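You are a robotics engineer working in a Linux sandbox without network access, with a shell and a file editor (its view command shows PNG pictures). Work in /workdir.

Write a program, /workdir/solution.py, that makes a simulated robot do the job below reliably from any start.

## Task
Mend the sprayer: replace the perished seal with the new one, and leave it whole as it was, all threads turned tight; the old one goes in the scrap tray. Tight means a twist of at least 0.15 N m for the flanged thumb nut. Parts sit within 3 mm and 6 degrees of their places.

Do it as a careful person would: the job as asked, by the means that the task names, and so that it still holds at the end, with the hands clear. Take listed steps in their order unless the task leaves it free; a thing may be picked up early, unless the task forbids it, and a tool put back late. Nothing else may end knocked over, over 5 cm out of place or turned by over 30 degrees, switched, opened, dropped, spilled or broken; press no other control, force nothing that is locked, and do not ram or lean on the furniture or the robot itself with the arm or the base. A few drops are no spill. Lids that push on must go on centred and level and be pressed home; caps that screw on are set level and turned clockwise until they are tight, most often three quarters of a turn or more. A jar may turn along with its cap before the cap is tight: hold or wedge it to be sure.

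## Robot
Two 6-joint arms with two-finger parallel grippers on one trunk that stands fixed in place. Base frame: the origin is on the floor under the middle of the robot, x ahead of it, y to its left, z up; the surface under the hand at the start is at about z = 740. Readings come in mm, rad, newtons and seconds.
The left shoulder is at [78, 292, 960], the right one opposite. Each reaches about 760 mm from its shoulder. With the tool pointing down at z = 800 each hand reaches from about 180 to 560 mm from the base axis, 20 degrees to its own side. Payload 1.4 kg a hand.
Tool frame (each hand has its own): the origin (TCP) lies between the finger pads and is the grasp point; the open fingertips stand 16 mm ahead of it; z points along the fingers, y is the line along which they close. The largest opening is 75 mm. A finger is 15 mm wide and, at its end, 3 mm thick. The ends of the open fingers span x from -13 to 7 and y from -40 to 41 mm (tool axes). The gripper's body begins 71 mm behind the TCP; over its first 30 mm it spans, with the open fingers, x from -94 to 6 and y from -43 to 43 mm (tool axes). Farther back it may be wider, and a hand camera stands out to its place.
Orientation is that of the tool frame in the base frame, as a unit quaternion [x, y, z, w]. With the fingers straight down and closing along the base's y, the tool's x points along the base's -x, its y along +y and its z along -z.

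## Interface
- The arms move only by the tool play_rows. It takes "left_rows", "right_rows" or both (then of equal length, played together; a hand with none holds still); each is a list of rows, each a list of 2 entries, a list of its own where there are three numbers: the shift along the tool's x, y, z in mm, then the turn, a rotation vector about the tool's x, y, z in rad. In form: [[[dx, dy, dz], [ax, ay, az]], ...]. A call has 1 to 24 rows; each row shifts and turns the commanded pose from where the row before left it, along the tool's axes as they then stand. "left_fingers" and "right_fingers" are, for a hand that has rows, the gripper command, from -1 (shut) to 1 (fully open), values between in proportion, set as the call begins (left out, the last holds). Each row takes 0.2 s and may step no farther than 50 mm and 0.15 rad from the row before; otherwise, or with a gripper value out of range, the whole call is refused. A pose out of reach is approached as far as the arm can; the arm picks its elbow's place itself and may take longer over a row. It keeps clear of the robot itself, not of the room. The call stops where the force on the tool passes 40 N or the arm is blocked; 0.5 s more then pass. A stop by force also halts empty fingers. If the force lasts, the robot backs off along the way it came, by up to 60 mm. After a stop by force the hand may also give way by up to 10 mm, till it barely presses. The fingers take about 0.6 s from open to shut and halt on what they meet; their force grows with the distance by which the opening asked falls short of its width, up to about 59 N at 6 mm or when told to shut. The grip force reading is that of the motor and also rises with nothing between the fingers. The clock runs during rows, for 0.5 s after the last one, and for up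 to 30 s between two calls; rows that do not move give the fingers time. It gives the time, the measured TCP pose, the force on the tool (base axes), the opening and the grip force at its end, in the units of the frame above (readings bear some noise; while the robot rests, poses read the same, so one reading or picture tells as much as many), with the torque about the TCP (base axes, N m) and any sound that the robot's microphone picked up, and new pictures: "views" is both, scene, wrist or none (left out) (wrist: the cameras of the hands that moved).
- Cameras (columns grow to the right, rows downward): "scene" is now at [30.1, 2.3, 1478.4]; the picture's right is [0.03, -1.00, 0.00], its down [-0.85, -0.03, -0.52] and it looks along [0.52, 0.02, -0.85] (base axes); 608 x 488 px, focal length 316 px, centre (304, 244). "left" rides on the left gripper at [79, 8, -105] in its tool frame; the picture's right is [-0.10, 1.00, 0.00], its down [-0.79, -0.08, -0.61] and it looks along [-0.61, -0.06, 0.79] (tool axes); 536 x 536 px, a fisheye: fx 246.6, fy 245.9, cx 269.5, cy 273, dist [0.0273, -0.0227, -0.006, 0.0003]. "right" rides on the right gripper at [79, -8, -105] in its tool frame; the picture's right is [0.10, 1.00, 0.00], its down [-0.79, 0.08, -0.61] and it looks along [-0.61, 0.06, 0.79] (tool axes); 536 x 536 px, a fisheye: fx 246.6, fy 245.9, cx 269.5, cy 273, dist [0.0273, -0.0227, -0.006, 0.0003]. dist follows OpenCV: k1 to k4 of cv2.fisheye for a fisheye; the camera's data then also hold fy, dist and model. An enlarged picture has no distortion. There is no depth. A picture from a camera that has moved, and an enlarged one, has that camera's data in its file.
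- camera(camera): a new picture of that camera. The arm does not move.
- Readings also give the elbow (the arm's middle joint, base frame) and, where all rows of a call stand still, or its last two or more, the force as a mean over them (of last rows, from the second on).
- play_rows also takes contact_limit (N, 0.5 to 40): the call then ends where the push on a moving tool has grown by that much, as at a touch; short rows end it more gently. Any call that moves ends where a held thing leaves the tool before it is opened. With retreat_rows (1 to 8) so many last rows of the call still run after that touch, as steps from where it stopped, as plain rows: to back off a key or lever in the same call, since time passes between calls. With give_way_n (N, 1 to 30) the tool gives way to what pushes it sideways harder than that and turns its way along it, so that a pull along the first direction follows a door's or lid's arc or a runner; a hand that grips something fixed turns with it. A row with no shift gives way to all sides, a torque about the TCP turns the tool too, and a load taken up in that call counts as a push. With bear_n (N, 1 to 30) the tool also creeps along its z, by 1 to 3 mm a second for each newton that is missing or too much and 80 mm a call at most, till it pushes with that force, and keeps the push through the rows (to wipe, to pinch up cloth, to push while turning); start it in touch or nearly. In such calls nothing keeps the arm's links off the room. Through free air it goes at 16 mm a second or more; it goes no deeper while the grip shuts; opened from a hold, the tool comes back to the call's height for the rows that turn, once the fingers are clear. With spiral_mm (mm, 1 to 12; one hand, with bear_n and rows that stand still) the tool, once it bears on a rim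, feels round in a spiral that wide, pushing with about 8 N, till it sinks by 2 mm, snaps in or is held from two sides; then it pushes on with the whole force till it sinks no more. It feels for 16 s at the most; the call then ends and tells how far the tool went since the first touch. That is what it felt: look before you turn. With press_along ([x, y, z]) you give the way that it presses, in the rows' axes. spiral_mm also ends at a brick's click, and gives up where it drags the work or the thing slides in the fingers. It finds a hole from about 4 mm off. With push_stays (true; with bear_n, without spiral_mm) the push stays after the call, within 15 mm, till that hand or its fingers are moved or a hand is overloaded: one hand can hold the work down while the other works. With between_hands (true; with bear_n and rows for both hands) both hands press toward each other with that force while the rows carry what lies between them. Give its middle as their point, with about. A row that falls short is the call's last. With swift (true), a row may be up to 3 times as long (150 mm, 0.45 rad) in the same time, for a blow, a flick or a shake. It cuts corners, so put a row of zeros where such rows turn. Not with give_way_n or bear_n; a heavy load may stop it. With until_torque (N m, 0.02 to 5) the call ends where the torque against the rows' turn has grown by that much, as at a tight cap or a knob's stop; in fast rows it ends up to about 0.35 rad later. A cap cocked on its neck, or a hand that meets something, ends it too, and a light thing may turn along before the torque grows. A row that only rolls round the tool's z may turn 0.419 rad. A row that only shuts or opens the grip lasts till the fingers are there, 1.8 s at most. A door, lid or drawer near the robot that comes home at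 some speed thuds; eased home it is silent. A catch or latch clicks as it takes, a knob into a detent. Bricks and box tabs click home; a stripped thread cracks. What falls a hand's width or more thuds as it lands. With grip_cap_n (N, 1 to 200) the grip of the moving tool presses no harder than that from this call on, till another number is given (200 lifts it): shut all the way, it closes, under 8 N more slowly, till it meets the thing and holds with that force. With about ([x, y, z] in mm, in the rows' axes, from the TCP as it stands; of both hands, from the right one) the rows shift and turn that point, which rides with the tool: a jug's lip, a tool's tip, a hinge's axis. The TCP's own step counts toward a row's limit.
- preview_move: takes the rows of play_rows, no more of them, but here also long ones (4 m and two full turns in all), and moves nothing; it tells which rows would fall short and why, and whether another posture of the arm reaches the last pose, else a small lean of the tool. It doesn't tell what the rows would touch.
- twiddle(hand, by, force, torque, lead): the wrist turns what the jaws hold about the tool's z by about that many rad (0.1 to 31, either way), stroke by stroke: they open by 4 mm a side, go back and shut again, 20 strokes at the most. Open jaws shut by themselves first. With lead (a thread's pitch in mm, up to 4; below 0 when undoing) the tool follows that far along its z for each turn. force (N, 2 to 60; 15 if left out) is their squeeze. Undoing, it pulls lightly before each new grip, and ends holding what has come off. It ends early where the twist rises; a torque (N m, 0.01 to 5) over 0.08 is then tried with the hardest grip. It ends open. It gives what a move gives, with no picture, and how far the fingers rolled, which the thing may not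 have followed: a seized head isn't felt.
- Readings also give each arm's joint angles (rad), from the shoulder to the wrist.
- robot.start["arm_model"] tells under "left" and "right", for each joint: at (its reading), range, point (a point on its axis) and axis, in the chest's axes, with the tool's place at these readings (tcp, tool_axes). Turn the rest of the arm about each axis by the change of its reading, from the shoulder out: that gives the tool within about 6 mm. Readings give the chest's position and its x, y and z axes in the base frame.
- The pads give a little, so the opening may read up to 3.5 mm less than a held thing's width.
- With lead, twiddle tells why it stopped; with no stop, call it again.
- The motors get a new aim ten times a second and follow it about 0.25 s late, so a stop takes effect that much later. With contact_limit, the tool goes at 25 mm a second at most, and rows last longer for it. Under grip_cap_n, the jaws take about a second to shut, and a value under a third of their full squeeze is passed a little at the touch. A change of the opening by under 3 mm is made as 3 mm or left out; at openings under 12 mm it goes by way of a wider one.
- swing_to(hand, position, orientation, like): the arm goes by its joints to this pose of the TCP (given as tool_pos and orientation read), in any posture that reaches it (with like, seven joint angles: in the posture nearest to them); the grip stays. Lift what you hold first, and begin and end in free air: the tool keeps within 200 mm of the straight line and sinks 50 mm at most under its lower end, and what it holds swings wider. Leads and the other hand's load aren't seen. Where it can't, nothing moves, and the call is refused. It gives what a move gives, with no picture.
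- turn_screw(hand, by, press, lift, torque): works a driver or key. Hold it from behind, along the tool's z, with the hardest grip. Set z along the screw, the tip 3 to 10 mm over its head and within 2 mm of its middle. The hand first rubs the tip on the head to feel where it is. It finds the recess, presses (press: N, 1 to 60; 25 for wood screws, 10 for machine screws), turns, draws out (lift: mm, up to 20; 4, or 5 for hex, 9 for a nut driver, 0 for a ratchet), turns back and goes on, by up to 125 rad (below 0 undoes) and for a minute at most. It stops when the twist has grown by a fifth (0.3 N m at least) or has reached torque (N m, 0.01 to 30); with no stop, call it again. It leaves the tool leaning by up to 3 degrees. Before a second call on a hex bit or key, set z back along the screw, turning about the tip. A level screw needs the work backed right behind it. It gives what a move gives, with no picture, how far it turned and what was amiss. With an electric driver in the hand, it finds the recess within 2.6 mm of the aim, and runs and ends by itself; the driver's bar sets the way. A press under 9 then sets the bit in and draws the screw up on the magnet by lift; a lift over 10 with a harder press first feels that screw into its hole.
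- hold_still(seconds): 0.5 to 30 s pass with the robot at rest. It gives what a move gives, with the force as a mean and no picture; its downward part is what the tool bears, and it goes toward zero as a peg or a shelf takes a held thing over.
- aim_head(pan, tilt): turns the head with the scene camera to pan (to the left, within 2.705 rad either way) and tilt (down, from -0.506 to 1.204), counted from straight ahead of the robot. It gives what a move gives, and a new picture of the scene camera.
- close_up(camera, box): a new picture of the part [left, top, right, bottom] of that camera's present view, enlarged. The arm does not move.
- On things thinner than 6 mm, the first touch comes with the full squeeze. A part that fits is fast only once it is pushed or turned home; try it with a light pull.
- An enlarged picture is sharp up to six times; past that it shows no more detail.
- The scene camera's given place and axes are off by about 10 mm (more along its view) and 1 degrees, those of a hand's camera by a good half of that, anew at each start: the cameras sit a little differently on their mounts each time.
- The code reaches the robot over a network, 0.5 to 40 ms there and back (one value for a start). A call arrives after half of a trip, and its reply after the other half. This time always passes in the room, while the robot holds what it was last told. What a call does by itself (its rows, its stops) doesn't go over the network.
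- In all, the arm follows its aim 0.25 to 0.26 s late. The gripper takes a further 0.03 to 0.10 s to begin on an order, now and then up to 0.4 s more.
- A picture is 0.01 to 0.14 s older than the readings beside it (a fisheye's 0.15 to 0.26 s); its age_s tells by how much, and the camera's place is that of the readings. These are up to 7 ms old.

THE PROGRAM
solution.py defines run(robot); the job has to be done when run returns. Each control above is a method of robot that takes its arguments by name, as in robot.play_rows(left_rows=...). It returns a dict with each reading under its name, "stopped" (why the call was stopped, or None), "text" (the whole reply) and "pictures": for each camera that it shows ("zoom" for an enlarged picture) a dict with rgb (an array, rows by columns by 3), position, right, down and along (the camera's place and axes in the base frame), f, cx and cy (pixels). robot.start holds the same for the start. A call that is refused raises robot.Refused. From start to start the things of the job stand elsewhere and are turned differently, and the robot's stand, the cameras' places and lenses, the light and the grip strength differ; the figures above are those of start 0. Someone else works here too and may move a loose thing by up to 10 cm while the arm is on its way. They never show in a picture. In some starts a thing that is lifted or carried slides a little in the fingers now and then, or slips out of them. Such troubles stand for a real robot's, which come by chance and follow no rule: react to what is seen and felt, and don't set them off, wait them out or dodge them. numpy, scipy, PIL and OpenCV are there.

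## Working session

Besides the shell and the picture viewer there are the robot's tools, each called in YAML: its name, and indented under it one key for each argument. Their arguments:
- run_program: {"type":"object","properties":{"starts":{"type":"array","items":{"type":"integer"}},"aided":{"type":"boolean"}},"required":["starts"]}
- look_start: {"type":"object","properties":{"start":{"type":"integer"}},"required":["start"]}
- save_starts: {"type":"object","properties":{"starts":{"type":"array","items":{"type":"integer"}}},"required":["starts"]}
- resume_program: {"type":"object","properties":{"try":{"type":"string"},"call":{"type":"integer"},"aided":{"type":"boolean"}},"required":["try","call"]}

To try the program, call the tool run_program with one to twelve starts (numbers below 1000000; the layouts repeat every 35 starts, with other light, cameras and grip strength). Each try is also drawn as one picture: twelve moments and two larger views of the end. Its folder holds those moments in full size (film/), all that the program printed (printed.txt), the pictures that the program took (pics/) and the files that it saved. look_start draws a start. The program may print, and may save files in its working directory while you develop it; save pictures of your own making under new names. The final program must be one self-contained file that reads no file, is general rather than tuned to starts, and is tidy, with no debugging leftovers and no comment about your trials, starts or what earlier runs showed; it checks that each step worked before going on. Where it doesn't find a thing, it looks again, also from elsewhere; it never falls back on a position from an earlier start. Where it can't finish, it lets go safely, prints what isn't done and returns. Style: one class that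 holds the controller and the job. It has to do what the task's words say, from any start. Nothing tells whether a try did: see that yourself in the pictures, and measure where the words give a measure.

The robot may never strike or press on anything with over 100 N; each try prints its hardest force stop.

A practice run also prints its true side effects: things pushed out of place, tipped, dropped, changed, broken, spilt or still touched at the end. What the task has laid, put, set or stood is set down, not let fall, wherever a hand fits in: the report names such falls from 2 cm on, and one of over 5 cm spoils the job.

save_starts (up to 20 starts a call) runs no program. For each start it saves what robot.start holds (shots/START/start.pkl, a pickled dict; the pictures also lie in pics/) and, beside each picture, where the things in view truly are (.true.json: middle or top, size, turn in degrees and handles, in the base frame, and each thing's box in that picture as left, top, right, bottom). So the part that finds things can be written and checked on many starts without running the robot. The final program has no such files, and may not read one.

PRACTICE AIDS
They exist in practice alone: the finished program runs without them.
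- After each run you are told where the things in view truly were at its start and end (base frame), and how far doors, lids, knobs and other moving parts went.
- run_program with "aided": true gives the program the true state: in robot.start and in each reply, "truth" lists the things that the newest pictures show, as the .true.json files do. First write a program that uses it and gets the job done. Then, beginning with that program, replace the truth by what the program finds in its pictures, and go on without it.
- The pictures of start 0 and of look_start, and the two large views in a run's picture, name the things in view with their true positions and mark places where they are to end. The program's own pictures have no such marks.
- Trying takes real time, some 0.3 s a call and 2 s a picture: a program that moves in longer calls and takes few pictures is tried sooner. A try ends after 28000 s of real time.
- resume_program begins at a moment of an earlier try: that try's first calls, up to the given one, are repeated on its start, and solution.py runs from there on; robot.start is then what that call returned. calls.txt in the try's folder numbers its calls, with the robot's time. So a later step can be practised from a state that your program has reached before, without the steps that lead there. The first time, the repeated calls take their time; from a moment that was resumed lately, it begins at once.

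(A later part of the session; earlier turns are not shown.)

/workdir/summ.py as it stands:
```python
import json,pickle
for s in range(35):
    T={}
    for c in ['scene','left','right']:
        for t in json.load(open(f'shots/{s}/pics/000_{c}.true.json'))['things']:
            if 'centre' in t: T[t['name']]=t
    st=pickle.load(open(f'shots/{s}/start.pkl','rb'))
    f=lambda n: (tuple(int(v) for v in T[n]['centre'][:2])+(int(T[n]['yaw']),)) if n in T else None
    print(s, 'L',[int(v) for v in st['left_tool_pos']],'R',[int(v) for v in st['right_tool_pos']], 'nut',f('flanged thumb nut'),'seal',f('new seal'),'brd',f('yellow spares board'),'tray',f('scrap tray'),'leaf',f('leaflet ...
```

```bash
cd /workdir && cat src/dev.py e4.py e6.py e7.py e8.py off.py t27.py
```

```text
import pickle, time, sys, traceback, os
np.set_printoptions(precision=2, suppress=True, linewidth=200)
LOG = open('dbg.txt', 'w') if __name__ != 'offline' else sys.stdout
def P(*a): print(*a, file=LOG, flush=True)
class Dev(SprayerJob):
    n = 0
    def call(self, name, **kw):
        r = super().call(name, **kw); self.n += 1
        if r.get('stopped'): P('  STOPPED', self.n, name, r['stopped'])
        extra = [l for l in r['text'].split('\n') if 'sound' in l or 'microphone' in l or 'heard' in l]
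        if extra: P('  SOUND', self.n, extra)
        if r.get('truth'): self.truth = {t['name']: t for t in r['truth'] if 'centre' in t} | {k: v for k, v in getattr(self, 'truth', {}).items() if k not in [t['name'] for t in r['truth']]}
        return r
    def st(self, h, tag=''):
        T = self.tool(h)
        P(f'[{self.n} t{self.now["time_s"]}]', tag, h[0], T[:3, 3], 'lag', np.round((self.aim[h] - self.joints(h)) * 1e3), 'F', self.now[h + '_force'], 'T', self.now[h + '_ft_torque'], 'w', self.now[h + '_grip_width'], self.now[h + '_grasp_force'])
    def keep(self, tag, **kw):
        def slim(v):
            if isinstance(v, dict) and 'image' in v: return {k: (x.astype(np.float16) if k == 'image' else x) for k, x in v.items() if not callable(x)}
            if isinstance(v, list): return [slim(x) for x in v]
            return v
        os.makedirs('k', exist_ok=True)
        pickle.dump({k: slim(v) for k, v in kw.items()} | dict(stack=list(self.stack), tag=tag), open(f'k/{self.n:04d}_{tag}.pkl', 'wb'))
    def state(self, fn='state.pkl'):
        pickle.dump({k: v for k, v in self.__dict__.items() if k not in ('robot', 'now')}, open(fn, 'wb')); P('state', fn, 'at call', self.n)
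    def load(self, fn):
        self.__dict__.update(pickle.load(open(fn, 'rb')))
def resume(robot, fn):
    j = Dev.__new__(Dev); j.load(fn); j.robot = robot; j.now = robot.start; return j
NM={'nut':'flanged thumb nut','ring':'bumper ring','face':'spray face','strainer':'gauze strainer','old seal':'perished seal','new seal':'new seal','tray':'scrap tray'}
def _tr(self,name):
    T=getattr(self,'truth',{})
    if NM[name] not in T or 'spray valve stand' not in T: return ''
    t=T[NM[name]]; s=T['spray valve stand']['centre']
    return f"true {[t['centre'][0]-s[0],t['centre'][1]-s[1]-21,t['centre'][2]-740-PARTS[name]['height']/2]} tilt {t['tilt']} yaw {t['yaw']}"
Dev.tr=_tr
def _observe(self,hand,at,radius=48):
    vs=SprayerJob.observe(self,hand,at,radius)
    self.keep('obs',views=vs,tool=self.tool(hand),truth=dict(getattr(self,'truth',{})),held=self.held[hand],hand=hand,lying=dict(self.lying)); return vs
Dev.observe=_observe
def _fit(self,*a,**k):
    r=SprayerJob.fit(self,*a,**k); self.shares=getattr(self,'shares',[])[-30:]+[r[1]]; return r
Dev.fit=_fit
def _fp(self,view,name,guesses,*a,**k):
    self.shares=[0]; T=SprayerJob.fit_part(self,view,name,guesses,*a,**k)
    P(f'   [{self.n}] fit',name,'q%.2f'%max(self.shares),None if T is None else (T[:3,3],np.degrees(T[:2,2])),'guess',guesses[0][:3,3],self.tr(name)); return T
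Dev.fit_part=_fp
def _ss(self,hand,views,wide=False):
    self.shares=[0]; a=self.tool(hand); ok=SprayerJob.sight_stand(self,hand,views,wide)
    P(f'   [{self.n}] stand',hand[0],ok,'wide'*wide,'q%.2f'%max(self.shares),self.gap(self.tool(hand),a)*[1,1,1,57,57,57],'trim',self.trim[hand][:3,3]); return ok
Dev.sight_stand=_ss
def _fg(self,hand,opening,force=None):
    w=SprayerJob.fingers(self,hand,opening,force); self.st(hand,f'fingers {opening} {force}'); return w
Dev.fingers=_fg
def prep(j):
    for h,s in (('left',1),('right',-1)): j.move(h,j.stance((290,s*400,260),0,0))
    P('stand',j.find_stand(),j.inverse(j.room)[:3,3],j.inverse(j.room)[:2,0])
    h='left'; az=j.heading(h,[0,0,0]); d=np.array([np.cos(az),np.sin(az),0])
    j.move(h,j.stance(-110*d+240*UP,az,0.1)); P('fingers',j.find_fingers(h),j.mount[h])
    for k,(back,z,da,lean) in enumerate([(60,225,0,.25),(20,200,.5,.35),(20,200,-.5,.35),(0,185,0,.4)]):
        j.move(h,j.stance(-back*d+z*UP,az+da,lean)); w=j.look(h); vs=[w,j.zoom(h,w,120*UP,45)]; a=j.tool(h)
        P('sight',j.sight_stand(h,vs,k==0),j.gap(j.tool(h),a)*[1,1,1,57,57,57],np.degrees(j.offsets[h]))
    return h,az,d
def run(robot):
    j=Dev(robot); h,az,d=prep(j); j.state()
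    rng=np.random.default_rng(0)
    for k in range(6):
        g=j.stance(185*UP+rng.normal(size=3)*(8 if k%2==0 else 2),az,0.4); n=j.n; E=[]
        for i in range(6):
            j.move(h,g,20); e=j.gap(g,j.tool(h)); E.append((np.linalg.norm(e[:2]),e[2]))
        P(np.round(np.array(E).T,1).tolist(),np.round(j.play[h]*1e3).ravel())
    j.settle(h,j.stance(185*UP,az,0.0)); w=j.look(h); a=j.tool(h); j.sight_stand(h,[w,j.zoom(h,w,120*UP,45)]); P(j.gap(j.tool(h),a))
    j.fingers(h,44)
    j.settle(h,j.stance(160*UP,az,0.0),speed=10); j.st(h,'hover')
    j.settle(h,j.stance(147*UP,az,0.0),speed=10); j.st(h,'at nut'); w=j.look(h); j.zoom(h,w,130*UP,45)
    j.state('state2.pkl')
    r=j.call('twiddle',hand=h,by=-12.0,force=15,lead=-2.0); P([l for l in r['text'].split('\n') if not l.startswith(('left_','right_','chest'))]); j.st(h); w=j.look(h); j.zoom(h,w,130*UP,45); P(j.truth['flanged thumb nut'])
    r=j.call('twiddle',hand=h,by=-25.0,force=15,lead=-2.0); P([l for l in r['text'].split('\n') if not l.startswith(('left_','right_','chest'))]); j.st(h); w=j.look(h); j.zoom(h,w,130*UP,45); P(j.truth['flanged thumb nut'])
def gp(j,at,az,lean):
    T=j.stance((0,0,0),az,lean)
    return j.nudged(T,np.asarray(at,float)+UP*(3.2*np.cos(lean)+3.6*np.sin(lean))-j.apply(T,(1,0,13)))
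def arc(j,h,z0,z1,a0,a1,lean,free,rate=0.14):
    n=int(abs(a1-a0)/rate)+2
    return j.follow(h,[gp(j,(0,0,z0+(z1-z0)*s),a0+(a1-a0)*s,lean) for s in np.arange(1,n+1)/n],free)
def nutz(j,h,z):
    w=j.look(h); vs=[w,j.zoom(h,w,(z+5)*UP,42)]
    j.stack=j.stack[:4]; a=j.tool(h); ok=j.sight_stand(h,vs); b=j.tool(h)
    T,q=j.fit(vs[1:],j.part_shape('nut'),j.pose(at=z*UP),(3,2,1,.6,.4),10*UP)
    j.keep('nut',views=vs,T=T)
    t=j.truth['flanged thumb nut']; P('   nut',ok,j.gap(b,a)[:3],T[:3,3],T[:2,2],round(q,2),t['centre'],t['yaw'],t['tilt']); return T[2,3]
def run(robot):
    j=resume(robot,'/workdir/runs/010_start14/state2.pkl'); h='left'; az=j.heading(h,[0,0,0]); lean=0.18; z=124; D=1.6
    j.fingers(h,40); j.settle(h,gp(j,(0,0,z+7),az,lean),1); a=az
    for k in range(26):
        arc(j,h,z+7,z+7,a,az-D,lean,True); j.settle(h,gp(j,(0,0,z+7),az-D,lean),1); 
        w=j.fingers(h,0,25); j.st(h,f'{k} grip'); dz=2*D/2/np.pi*1.25
        arc(j,h,z+7,z+7+dz,az-D,az+D,lean,False); a=az+D; j.st(h,'   turned'); z+=dz
        if z>129:
            T0=j.tool(h); j.move(h,j.nudged(T0,8*UP),5,False); rise=j.tool(h)[2,3]-T0[2,3]; j.st(h,f'   pull {rise:.1f}')
            if rise>4: nutz(j,h,z+rise); break
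            j.move(h,gp(j,(0,0,z+7),a,lean),5,False)
        j.fingers(h,40)
        if k%2==1 or z>129: z=nutz(j,h,z)
    j.state()
def gp(j,at,az,lean):
    T=j.stance((0,0,0),az,lean)
    return j.nudged(T,np.asarray(at,float)+UP*(3.2*np.cos(lean)+3.6*np.sin(lean))-j.apply(T,(1,0,13)))
def shot(j,h,tag,at,r=45,sight=True):
    w=j.look(h); vs=[w,j.zoom(h,w,np.asarray(at,float),r)]; a=j.tool(h)
    ok=sight and j.sight_stand(h,vs); P('   shot',tag,ok,j.gap(j.tool(h),a)*[1,1,1,57,57,57])
    j.keep(tag,views=vs,tool=j.tool(h),truth=dict(j.truth),room=j.room)
def park(j,h,name,tip,spot,lean):
    P0=j.apply(j.tool(h),(1,0,13)); a=-1.2
    j.move(h,gp(j,(spot[0],spot[1],165+tip),a,lean)); j.move(h,gp(j,(spot[0],spot[1],40+tip),a,lean))
    shot(j,h,name+'_over',(spot[0],spot[1],45))
    j.settle(h,gp(j,(spot[0],spot[1],8+tip),a,lean),1.5); j.st(h,'above')
    for z in (3,0,-3,-6):
        j.move(h,gp(j,(spot[0],spot[1],z+tip),a,lean),4,False); j.st(h,f'down {z}')
    j.move(h,gp(j,(spot[0],spot[1],tip),a,lean),4,False)
    j.fingers(h,75); j.move(h,gp(j,(spot[0],spot[1],45),a,lean),15); shot(j,h,name+'_lying',(spot[0],spot[1],8))
    j.move(h,gp(j,(spot[0],spot[1],175),a,lean))
def run(robot):
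    j=resume(robot,'/workdir/runs/011_start14/state.pkl'); h='left'; az=j.heading(h,[0,0,0]); lean=0.18
    j.stack=j.stack[:4]
    j.move(h,gp(j,(0,0,160),az+1.6,lean),10); j.move(h,gp(j,(0,0,160),az,lean)); shot(j,h,'nut_held',(0,0,150))
    park(j,h,'nut',7,(-110,60),lean)
    for name,seat,tip,f,y in (('ring',114,2,8,-10),('face',104,12,12,-80),('strainer',92,2,10,-150),('old seal',82,2,15,None)):
        j.move(h,gp(j,(0,0,175),az,lean)); shot(j,h,name+'_high',(0,0,seat+10))
        j.settle(h,gp(j,(0,0,seat+30),az,lean),1); shot(j,h,name+'_on',(0,0,seat+10))
        j.settle(h,gp(j,(0,0,seat+tip),az,lean),0.8,10); j.st(h,name+' at'); j.state(name.replace(' ','')+'.pkl')
        j.fingers(h,0,f); j.st(h,'grip'); T0=j.tool(h)
        for dz in (4,8,14,22,32):
            j.move(h,j.nudged(T0,dz*UP),5,False); j.st(h,f'lift {dz}')
            if j.tool(h)[2,3]-T0[2,3]>8: break
        j.stack=j.stack[:-1]
        j.move(h,gp(j,(0,0,150+tip),az,lean),10,False); j.st(h,'up'); shot(j,h,name+'_held',(0,0,148))
        P({k:(v['centre'],v['tilt']) for k,v in j.truth.items() if k!='leaflet'})
        park(j,h,name,tip,(-110,y) if y else (-85,120),lean)
    j.move(h,gp(j,(0,0,175),az,lean)); shot(j,h,'bare_high',(0,0,100))
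    j.settle(h,gp(j,(0,0,140),az+.8,.4),1); shot(j,h,'bare_low',(0,0,105))
    j.move(h,gp(j,(0,0,175),az,lean))
    j.state()
def both(j,h):
    vs=j.observe(h,(STEM_TOP-8)*UP,58); j.sight_held(h,vs); j.sight_stand(h,vs); P('   inhand',j.held[h][1][:3,3],np.degrees(j.held[h][1][:2,2]),'at',j.held_at(h),j.tr(j.held[h][0]))
def run(robot):
    j=resume(robot,'/workdir/runs/012_start14/state.pkl'); h='left'; az=j.heading(h,[0,0,0]); lean=0.18
    j.lying={n:j.pose(at=p) for n,p in {'nut':(-109,56,0),'ring':(-107,-11,0),'face':(-109,-79,0),'strainer':(-109,-150,0),'old seal':(-85,120,0),'new seal':(0,207,8),'tray':(5,-230,0)}.items()}
    d=np.array([np.cos(az),np.sin(az),0]); e=np.cross(UP,d)
    for name,offs in (('new seal',[1.5*d,-1.5*d,2.5*e,3.5*e,0*e]),('strainer',[2*d,0*d]),('face',[-2*d,0*d]),('ring',[0*d])):
        j.take_lying(h,name,lean); seat=PARTS[name]['seat']; top=124 if name=='ring' else STEM_TOP
        j.travel(h,j.holding(h,(STEM_TOP+30)*UP,az)); both(j,h)
        j.settle(h,j.holding(h,(top+5)*UP,az)); both(j,h); j.state(name.replace(' ','')+'.pkl')
        for k,o in enumerate(offs):
            j.settle(h,j.holding(h,(top+3)*UP+o,az),speed=8); a=j.held_at(h)
            j.move(h,j.holding(h,(top-9)*UP+o,az),speed=3,free=False); P('OFF',o@d,o@e,a-o,j.held_at(h)-o); j.st(h)
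        j.move(h,j.holding(h,(seat+3)*UP,az),speed=8,free=False); j.st(h,'near seat'); P('lower',j.lower(h,j.holding(h,seat*UP,az),9)); j.st(h,'seat')
        j.release(h,name); j.stack.append(name); j.move(h,j.nudged(j.tool(h),30*UP),speed=15)
        vs=j.observe(h,(seat+8)*UP); j.sight_stand(h,vs); j.fit_part(vs[1],name,[j.pose(at=seat*UP)],(10,10,10,.1,.1,.01),blocked=[(-1,4.8,0,STEM_TOP-seat)])
        j.move(h,j.pinch(160*UP,az,lean))
    j.state()
import glob,pickle,json,numpy as np,cv2,sys
from PIL import Image
src=''.join(open('/workdir/'+f).read() for f in ['src/a_head.py','src/a_parts.py','src/b_core.py']+sorted(glob.glob('src/c_*.py',root_dir='/workdir'))+['src/dev.py'])
_n=__name__; __name__='offline'; exec(compile(src,'sol','exec')); __name__=_n
from vis import tile
class Fake:
    def __init__(s,n): s.start=pickle.load(open(f'/workdir/shots/{n}/start.pkl','rb'))
def job(n=0): return SprayerJob(Fake(n))
def kept(fn):
    d=pickle.load(open(fn,'rb'))
    for k,v in d.items():
        for x in (v if isinstance(v,list) else [v]):
            if isinstance(x,dict) and 'image' in x: x['image']=x['image'].astype(np.float32); x.setdefault('solids',[])
    return d
def draw(j,v,items,k=1,reach=0.8,crop=None):
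    im=cv2.resize(np.clip(v['image'],0,255).astype(np.uint8),None,fx=k,fy=k,interpolation=cv2.INTER_CUBIC)
    for shape,pose in items:
        m=j.match(v,shape,pose,reach)
        if m is None: continue
        for uv,o,tr,sp in zip(j.project(v,m[0]),m[2],m[3],m[4]):
            cv2.circle(im,(int(uv[0]*k),int(uv[1]*k)),1,(0,255,0) if abs(o)<2*sp and tr>.2 else (255,0,255),-1)
    return im if crop is None else im[crop[1]*k:crop[3]*k,crop[0]*k:crop[2]*k]
from off import *
j=job(14); ims=[]
for fn,name,w in (('012_start14/k/0179_nut_held','nut',27),('012_start14/k/0213_ring_held','ring',45.2),('012_start14/k/0243_face_held','face',39),('012_start14/k/0272_strainer_held','strainer',48),('012_start14/k/0302_old seal_held','old seal',43.2),('013_start14/k/0342_obs','new seal',43),('013_start14/k/0350_obs','new seal',43)):
    d=kept(f'runs/{fn}.pkl'); vs=d['views']; tool=d['tool']; j.stack=d['stack'] 
    for v in vs: v['solids']=[(j.inverse(v['pose'])@tool,(),j.hand_boxes(w))]
    v=vs[1]; az=np.arctan2(-tool[0,1],tool[1,1]); g=j.pose(az*UP,j.apply(tool,PINCH)-(PARTS[name]['grip'][0]+3.8)*UP)
    t=d['truth'][NM[name]]; true=np.array(t['centre'])-[365,111,740+PARTS[name]['height']/2]
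    for give in ((0.8,1.3) if 'seal' in name or name=='ring' else (99,)):
        T=j.fit_part(v,name,[j.nudged(g,turn=tool[:3,1]*t) for t in (0,.17,-.17)],(10,10,10,.1,.1,.01),.06,squash=min(1,(w+give)/PARTS[name]['grip'][1]))
        for x in vs: x['solids']=x['solids'][:1]+[(j.inverse(x['pose'])@T,[(-1,o+1,b-1,tp+1) for _,o,b,tp in PARTS[name]['tubes']],())]
        S,q=j.fit(vs,j.stand_shape,np.eye(4),(3,2,1.2,.8,.6),70*UP); E=j.inverse(S)@T; e=j.apply(E,(0,0,PARTS[name]['height']/2))-PARTS[name]['height']/2*UP-true; dd=np.array([np.cos(az),np.sin(az),0])
        print(fn[-18:],give,'q%.2f'%q,'inhand',(j.inverse(tool)@T)[:3,3],'err fwd/side/z',np.array([e@dd,e@np.cross(UP,dd),e[2]]),'tilt',np.degrees(E[:2,2]),'standtilt',np.degrees(S[:2,2]))
        for x in vs: x['solids']=x['solids'][:1]
    if name in('face','new seal'): ims+=[draw(j,x,[(j.stand_shape,S)],1,.6) for x in vs]
tile(ims,3)
```

View /workdir/start0/pics/000_scene.png

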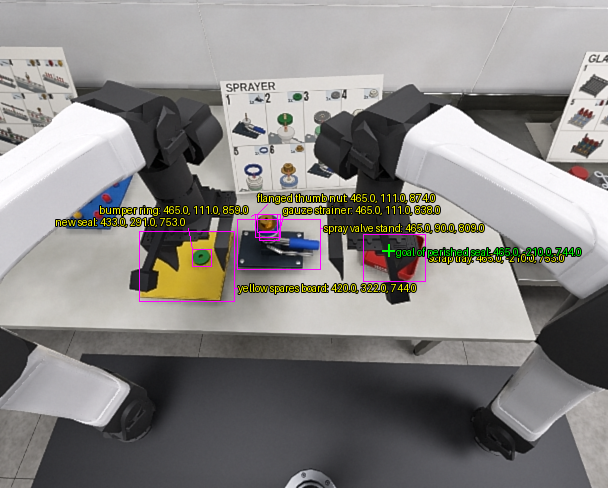

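```bash
cd /workdir && python3 summ.py; cat runs/013_start14/dbg.txt | cut -c1-260 | head -70; cat shots/0/pics/*scene*.true.json | head -c 2500
```

```text
0 L [275, 190, 1019] R [263, -74, 1021] nut (465, 111, -90) seal (433, 291, -33) brd (420, 322, -91) tray (465, -210, -113) leaf None 874.0
1 L [278, 185, 1020] R [265, -56, 1021] nut (365, 61, -90) seal (321, 298, 176) brd (324, 324, -64) tray (375, -224, -55) leaf (662, 31, -107) 874.0
2 L [249, 108, 1020] R [264, -67, 1020] nut (515, 61, -90) seal (515, 259, 145) brd (530, 290, -91) tray (533, -234, -65) leaf None 874.0
3 L [313, 241, 1020] R [268, -50, 1019] nut (465, 111, -90) seal (503, 280, 126) brd (475, 330, -81) tray (450, -145, -63) leaf None 874.0
4 L [248, 111, 1020] R [299, -145, 1020] nut (365, 11, -90) seal (404, 295, 142) brd (369, 273, -93) tray (320, -251, -67) leaf (613, -74, -78) 874.0
5 L [257, 94, 1020] R [302, -151, 1024] nut (465, -39, -90) seal (440, 220, 159) brd (395, 222, -108) tray (412, -303, -118) leaf None 874.0
6 L [301, 140, 1021] R [256, -97, 1021] nut (465, 61, -90) seal (479, 280, 99) brd (444, 313, -98) tray (452, -236, -100) leaf None 874.0
7 L [253, 97, 1020] R [284, -173, 1020] nut (465, -39, -90) seal (451, 212, -106) brd (448, 211, -91) tray (474, -358, -129) leaf None 874.0
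8 L [264, 65, 1020] R [273, -191, 1020] nut (415, -39, -90) seal (443, 201, -48) brd (417, 219, -108) tray (383, -355, -109) leaf None 874.0
9 L [297, 261, 1020] R [395, -299, 884] nut (415, 111, -90) seal (367, 326, -49) brd (394, 366, -72) tray (392, -126, -109) leaf None 874.0
10 L [286, 172, 1020] R [266, -61, 1021] nut (515, 111, -90) seal (548, 350, 9) brd (498, 377, -91) tray (455, -124, -101) leaf None 874.0
11 L [278, 186, 1022] R [260, -78, 1021] nut (365, 61, -90) seal (405, 269, 78) brd (397, 303, -70) tray (413, -220, -83) leaf None 874.0
12 L [278, 183, 1020] R [256, -87, 1020] nut (415, 61, -90) seal (402, 313, 33) brd (381, 286, -83) tray (399, -181, -105) leaf None 874.0
13 L [302, 255, 1020] R [398, -299, 884] nut (515, 111, -90) seal (546, 371, -16) brd (504, 366, -110) tray (564, -202, -76) leaf None 874.0
14 L [296, 298, 1020] R [396, -301, 884] nut (365, 111, -90) seal (362, 316, -51) brd (364, 380, -93) tray (370, -119, -82) leaf None 874.0
15 L [329, 284, 1021] R [394, -300, 884] nut (465, 111, -90) seal (459, 305, 62) brd (491, 368, -76) tray (439, -148, -82) leaf None 874.0
16 L [302, 137, 1021] R [256, -95, 1020] nut (365, 11, -90) seal (334, 257, 48) brd (333, 228, -98) tray (407, -282, -76) leaf (669, 19, -94) 874.0
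17 L [295, 262, 1020] R [398, -298, 884] nut (415, 161, -90) seal (383, 392, -19) brd (410, 408, -125) tray (427, -124, -59) leaf None 874.0
18 L [275, 186, 1020] R [263, -67, 1021] nut (365, 61, -90) seal (308, 279, 21) brd (315, 321, -93) tray (382, -224, -118) leaf (666, 22, -82) 874.0
19 L [255, 92, 1020] R [299, -155, 1024] nut (415, 11, -90) seal (412, 255, 176) brd (348, 241, -102) tray (409, -286, -51) leaf (655, -68, -94) 874.0
20 L [298, 149, 1021] R [258, -89, 1021] nut (465, 61, -90) seal (402, 301, -174) brd (435, 334, -111) tray (415, -247, -124) leaf None 874.0
21 L [292, 162, 1021] R [266, -54, 1020] nut (515, 61, -90) seal (471, 315, -175) brd (462, 321, -94) tray (490, -218, -90) leaf None 874.0
22 L [298, 259, 1020] R [266, -64, 1020] nut (415, 111, -90) seal (410, 374, 8) brd (368, 348, -85) tray (409, -150, -99) leaf None 874.0
23 L [307, 248, 1021] R [262, -69, 1021] nut (515, 111, -90) seal (550, 327, 114) brd (529, 348, -108) tray (557, -137, -102) leaf None 874.0
24 L [277, 189, 1020] R [262, -63, 1020] nut (465, 111, -90) seal (429, 389, -76) brd (406, 373, -113) tray (453, -169, -101) leaf None 874.0
25 L [311, 240, 1020] R [393, -299, 885] nut (415, 161, -90) seal (427, 389, 16) brd (447, 396, -85) tray (382, -150, -63) leaf (704, 197, -84) 874.0
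26 L [287, 272, 1020] R [395, -301, 884] nut (415, 111, -90) seal (416, 394, -167) brd (404, 380, -103) tray (412, -102, -95) leaf None 874.0
27 L [288, 168, 1020] R [254, -100, 1020] nut (515, 61, -90) seal (530, 319, -60) brd (481, 275, -87) tray (465, -169, -80) leaf None 874.0
28 L [273, 193, 1020] R [269, -52, 1021] nut (415, 111, -90) seal (454, 295, 84) brd (441, 345, -73) tray (455, -149, -113) leaf None 874.0
29 L [274, 189, 1019] R [256, -88, 1020] nut (515, 61, -90) seal (504, 278, -146) brd (516, 291, -111) tray (534, -167, -93) leaf None 874.0
30 L [276, 185, 1020] R [251, -103, 1020] nut (515, 61, -90) seal (492, 273, -84) brd (503, 321, -110) tray (507, -159, -82) leaf None 874.0
31 L [299, 150, 1020] R [256, -97, 1020] nut (415, 11, -90) seal (390, 260, 7) brd (393, 233, -82) tray (376, -264, -91) leaf None 874.0
32 L [288, 268, 1019] R [397, -300, 884] nut (465, 161, -90) seal (512, 438, 160) brd (485, 422, -96) tray (436, -153, -88) leaf None 874.0
33 L [280, 178, 1020] R [257, -92, 1020] nut (515, 61, -90) seal (478, 258, 92) brd (513, 314, -102) tray (538, -174, -111) leaf None 874.0
34 L [316, 236, 1020] R [397, -296, 884] nut (465, 161, -90) seal (481, 434, -15) brd (475, 416, -101) tray (488, -154, -105) leaf None 874.0
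[327 t476.1] fingers 62 None l [ -0.54   0.44 190.69] lag [-2.  8. -4. -2. -5. -3.] F [-1.5, 1.2, -0.4] T [0.04, -0.06, 0.05] w 63.0 0.1
   [330] fit new seal q0.97 (array([ -1.9 , 203.26,   5.82]), array([ 0.14, -0.02])) guess [  0. 207.   8.] true [-3.0, 205.0, 8.0] tilt 0 yaw -51.0
[336 t488.3] fingers 0 14 l [ -2.88 203.5   25.03] lag [ 3. -2. -4. -4.  3.  2.] F [-0.5, -0.8, -0.1] T [0.0, 0.01, 0.02] w 43.0 10.3
   [339] fit new seal q0.97 (array([ -0.49, 203.28,  24.8 ]), array([-0.83, -0.18])) guess [ -2.13 203.03  25.75] true [-3.0, 206.0, 28.0] tilt 0 yaw -50.0
   [342] fit new seal q0.97 (array([ -0.73,  -0.3 , 166.99]), array([ 0.03, -0.33])) guess [ -1.07  -0.35 167.26] true [-1.0, 3.0, 169.0] tilt 1 yaw -84.0
   [342] stand l True  q0.90 [ 2.38  1.79  0.45 -0.01  0.02  0.  ] trim [ 1.76 -0.06  0.57]
   inhand [ 0.83  0.11 20.62] [-9.42 -0.28] at [  1.64   1.49 167.44] true [-1.0, 3.0, 169.0] tilt 1 yaw -84.0
   [350] fit new seal q0.96 (array([  0.37,  -0.32, 143.62]), array([-0.3 , -0.09])) guess [  0.38  -0.29 143.95] true [-3.0, 1.0, 145.0] tilt 1 yaw -84.0
   [350] stand l True  q0.94 [-0.34 -0.49 -0.29  0.02  0.04 -0.01] trim [ 1.34 -0.44  0.25]
   inhand [ 0.87  0.08 20.94] [-9.25 -0.34] at [  0.02  -0.81 143.33] true [-3.0, 1.0, 145.0] tilt 1 yaw -84.0
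state newseal.pkl at call 350
OFF 1.5 -4.3181415793556906e-17 [ -0.5    0.25 141.99] [  0.54  -0.37 129.43]
[354 t505.4]  l [ -0.37   0.06 150.24] lag [ 0. 12.  7. -8. -0. -1.] F [0.2, 0.0, 0.6] T [-0.01, 0.03, -0.01] w 43.0 11.0
OFF -1.5 4.3181415793556906e-17 [  0.09   0.07 142.33] [ -0.36  -0.02 136.46]
[359 t511.4]  l [ -3.85   1.96 157.26] lag [ -1.  22.  21. -31.  -5.  -2.] F [0.3, -0.6, 7.9] T [-0.02, -0.05, 0.0] w 43.0 10.3
OFF 1.5476200012181443e-17 2.5 [  0.43  -0.09 142.17] [ -0.35  -0.   136.67]
[364 t516.9]  l [ -1.24   3.37 157.48] lag [  0.  21.  24. -32.  -0.  -5.] F [0.9, -1.5, 7.6] T [-0.03, -0.02, -0.01] w 43.0 10.4
OFF -1.1311581897934703e-16 3.5000000000000004 [  0.15   0.13 141.6 ] [ -0.71   0.18 136.37]
[367 t520.9]  l [ -1.1    4.39 157.18] lag [ -0.  23.  20. -30.   0.  -2.] F [0.2, -0.8, 7.2] T [-0.06, 0.02, -0.01] w 43.0 10.7
OFF 0.0 0.0 [  0.05   0.05 142.39] [ -0.41   0.79 136.36]
[369 t524.3]  l [ -2.57   2.02 157.18] lag [  2.  21.  22. -32.   4.   2.] F [0.2, 0.0, 4.6] T [-0.02, 0.01, 0.01] w 43.0 10.8
[370 t527.3] near seat l [ -0.75  -0.02 127.24] lag [  1.  58.  32. -54.   2.  -1.] F [-0.9, 0.6, 12.6] T [0.02, 0.01, -0.02] w 41.5 10.5
lower 19.927641133011903
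[371 t529.6] seat l [  0.1   -0.28 122.74] lag [ -1.  63.  31. -53.  -1.  -5.] F [-1.2, 0.9, 11.8] T [0.05, 0.03, -0.01] w 41.5 9.5
[372 t530.7] fingers 62 None l [-3.98  2.32 99.24] lag [ -0.  10.  10. -19.   1.  -4.] F [-0.4, 0.9, 0.4] T [0.04, 0.05, 0.03] w 62.2 0.1
   [375] stand l False wide q0.74 [0. 0. 0. 0. 0. 0.] trim [ 1.34 -0.44  0.25]
   [375] stand l False  q0.74 [0. 0. 0. 0. 0. 0.] trim [ 1.34 -0.44  0.25]
   [375] fit new seal q0.59 None guess [ 0.  0. 82.] true [-6.0, 4.0, 130.0] tilt 78 yaw -110.0
[377 t539.0] fingers 66 None l [ -1.27   0.28 177.5 ] lag [  2.  -7. -12.   1.   1.  -4.] F [0.2, -0.8, -0.9] T [-0.04, -0.02, -0.01] w 66.2 0.0
   [380] fit strainer q0.90 (array([-107.35, -152.11,   -1.87]), array([-0.29, -0.23])) guess [-109. -150.    0.] true [-109.0, -150.0, 0.0] tilt 0 yaw -125.0
[386 t552.0] fingers 0 16 l [-108.1  -152.24   18.37] lag [ -3.   3.  13. -18.  -1.  -7.] F [0.2, -1.8, 1.3] T [0.0, 0.04, -0.03] w 48.0 13.4
   [389] fit strainer q0.93 (array([-108.15, -152.29,   17.27]), array([-0.16, -0.37])) guess [-108.23 -151.15   15.96] true [-111.0, -150.0, 18.0] tilt 0 yaw -125.0
   [392] fit strainer q0.96 (array([  0.51,   0.59, 171.66]), array([-0.45, -0.27])) guess [  0.72   0.46 172.16] true [-2.0, 1.0, 173.0] tilt 1 yaw -115.0
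   [392] stand l False wide q0.69 [0. 0. 0. 0. 0. 0.] trim [ 1.34 -0.44  0.25]
   [392] stand l False  q0.69 [0. 0. 0. 0. 0. 0.] trim [ 1.34 -0.44  0.25]
   inhand [ 2.5  -0.19 19.29] [-10.42  -0.28] at [  0.51   0.59 171.66] true [-2.0, 1.0, 173.0] tilt 1 yaw -115.0
   [402] fit strainer q0.54 None guess [  0.47  -0.35 144.19] true [-3.0, 1.0, 149.0] tilt 20 yaw -109.0
   [402] stand l False wide q0.74 [0. 0. 0. 0. 0. 0.] trim [ 1.34 -0.44  0.25]
   [402] stand l False  q0.74 [0. 0. 0. 0. 0. 0.] trim [ 1.34 -0.44  0.25]
   inhand [ 2.5  -0.19 19.29] [-10.42  -0.28] at [  0.47  -0.35 144.19] true [-3.0, 1.0, 149.0] tilt 20 yaw -109.0
state strainer.pkl at call 402
OFF 2.0 -3.1250092954569977e-17 [ -0.37   0.12 141.31] [  2.52  -1.63 131.22]
[411 t583.3]  l [  3.25  -1.87 150.63] lag [-3. 13. 11. -8. -3. -4.] F [0.3, -0.4, 0.4] T [0.04, 0.03, 0.0] w 47.0 12.7
OFF 0.0 0.0 [  0.25   0.1  142.19] [  4.25  -2.72 131.25]
[414 t588.0]  l [  3.08  -1.8  150.64] lag [-2. 16.  6.  4. -4. -3.] F [0.6, -0.7, -0.4] T [0.01, 0.02, 0.01] w 47.0 13.4
[415 t590.4] near seat l [  3.4   -1.21 136.02] lag [ -1.  55.  34. -50.  -3.  -3.] F [-0.8, -0.3, 13.8] T [0.01, -0.02, 0.0] w 47.0 13.4
lower 24.112844422392882
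[416 t592.7] seat l [  3.22  -1.38 135.54] lag [ -0.  68.  40. -64.  -4.  -1.] F [-2.2, 1.3, 13.8] T [-0.04, -0.01, -0.01] w 46.8 15.0
[417 t593.8] fingers 66 None l [ -1.93   1.67 109.52] lag [ -1.  18.   3. -18.  -4.  -2.] F [-0.1, -0.9, -0.2] T [0.02, 0.02, -0.02] w 65.8 0.1
   [420] stand l False wide q0.70 [0. 0. 0. 0. 0. 0.] trim [ 1.34 -0.44  0.25]
   [420] stand l False  q0.70 [0. 0. 0. 0. 0. 0.] trim [ 1.34 -0.44  0.25]
   [420] fit strainer q0.32 None guess [ 0.  0. 92.] true [0.0, 0.0, 125.0] tilt 12 yaw -107.0
[422 t603.2] fingers 57 None l [ -0.95   0.27 179.38] lag [ -0.  -9.   1. -12.  -1.   0.] F [-0.6, -0.2, 0.2] T [-0.03, -0.01, -0.02] w 57.0 0.0
   [425] fit face q0.97 (array([-108.98,  -84.16,   -1.29]), array([0.13, 0.03])) guess [-109.  -79.    0.] true [-109.0, -82.0, 0.0] tilt 0 yaw -140.0
[429 t614.6] fingers 0 18 l [-109.1   -82.39   27.94] lag [-0.  6.  1. -8.  2. -3.] F [0.3, -0.2, -0.2] T [0.0, -0.02, 0.01] w 39.0 14.4
   [432] fit face q0.89 (array([-109.44,  -83.7 ,   20.33]), array([ 0.36, -0.26])) guess [-109.41  -83.98   19.1 ] true [-110.0, -82.0, 20.0] tilt 0 yaw -141.0
   [435] fit face q0.90 (array([  1.05,   0.63, 167.56]), array([ 0.11, -0.06])) guess [  1.25   0.54 167.74] true [-1.0, 0.0, 168.0] tilt 0 yaw -93.0
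   [435] stand l False wide q0.67 [0. 0. 0. 0. 0. 0.] trim [ 1.34 -0.44  0.25]
   [435] stand l False  q0.67 [0. 0. 0. 0. 0. 0.] trim [ 1.34 -0.44  0.25]
   inhand [ 3.91 -0.22 27.94] [-10.44   0.04] at [  1.05   0.63 167.56] true [-1.0, 0.0, 168.0] tilt 0 yaw -93.0
   [445] fit face q0.90 (array([  1.73,  -0.24, 145.79]), array([-0.26,  0.1 ])) guess [  1.39  -0.08 145.77] true [0.0, 0.0, 146.0] tilt 0 yaw -93.0
   [445] stand l False wide q0.77 [0. 0. 0. 0. 0. 0.] trim [ 1.34 -0.44  0.25]
   [445] stand l False  q0.77 [0. 0. 0. 0. 0. 0.] trim [ 1.34 -0.44  0.25]
   inhand [ 3.53 -0.18 27.99] [-10.37  -0.04] at [  1.73  -0.24 145.79] true [0.0, 0.0, 146.0] tilt 0 yaw -93.0
state face.pkl at call 445
OFF -2.0 3.1250092954569977e-17 [  0.14   0.29 141.66] [ -0.58  -0.44 138.72]
[448 t643.2]  l [ -3.67   1.62 166.88] lag [ -3.  23.  28. -39.  -3.  -5.] F [0.9, -1.0, 7.8] T [0.02, -0.03, 0.04] w 39.0 14.4
OFF 0.0 0.0 [  0.63   0.21 142.63] [  0.81  -0.32 136.92]
[457 t651.5]  l [ -0.62   0.72 165.08] lag [  1.  26.  26. -30.  -1.  -4.] F [-0.3, 0.4, 8.9] T [0.02, 0.07, -0.04] w 39.2 14.1
[458 t653.6] near seat l [ -0.06   0.13 163.77] lag [ -1.  69.  54. -77.  -2.  -3.] F [-0.8, -0.7, 18.1] T [0.11, 0.12, -0.02] w 39.2 14.5
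{"time_s": 0.0, "things": [{"name": "new seal", "centre": [433.0, 291.0, 753.0], "size": [45.0, 45.0, 10.0], "yaw": -33.0, "tilt": 0, "foot_top_z": [748.0, 758.0], "box": [192, 249, 211, 266]}, {"name": "gauze strainer", "centre": [465.0, 111.0, 838.0], "size": [49.0, 49.0, 12.0], "yaw": -90.0, "tilt": 0, "foot_top_z": [832.0, 844.0], "box": [259, 231, 279, 240]}, {"name": "spray face", "centre": [465.0, 111.0, 854.0], "size": [53.0, 53.0, 20.0], "yaw": -90.0, "tilt": 0, "foot_top_z": [844.0, 864.0]}, {"name": "bumper ring", "centre": [465.0, 111.0, 859.0], "size": [58.0, 58.0, 10.0], "yaw": -90.0, "tilt": 0, "foot_top_z": [854.0, 864.0], "box": [255, 214, 280, 237]}, {"name": "flanged thumb nut", "centre": [465.0, 111.0, 874.0], "size": [47.0, 47.0, 20.0], "yaw": -90.0, "tilt": 0, "foot_top_z": [864.0, 884.0], "box": [257, 214, 277, 232]}, {"name": "perished seal", "centre": [465.0, 111.0, 827.0], "size": [45.0, 45.0, 10.0], "yaw": -90.0, "tilt": 0, "foot_top_z": [822.0, 832.0]}, {"name": "scrap tray", "top": [465.0, -210.0, 744.0], "size": [116.0, 116.0], "yaw": 67.0}, {"name": "spray valve stand", "centre": [465.0, 90.0, 809.0], "size": [212.0, 110.0, 139.0], "yaw": -90.0, "tilt": 0, "foot_top_z": [740.0, 879.0], "box": [237, 219, 320, 269]}, {"name": "yellow spares board", "centre": [420.0, 322.0, 744.0], "size": [200.0, 200.0, 8.0], "yaw": -91.0, "tilt": 0, "foot_top_z": [740.0, 748.0], "box": [139, 231, 234, 301]}, {"name": "scrap tray", "centre": [465.0, -210.0, 755.0], "size": [130.0, 130.0, 30.0], "yaw": -113.0, "tilt": 0, "foot_top_z": [740.0, 770.0], "box": [363, 234, 425, 281]}]}
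```

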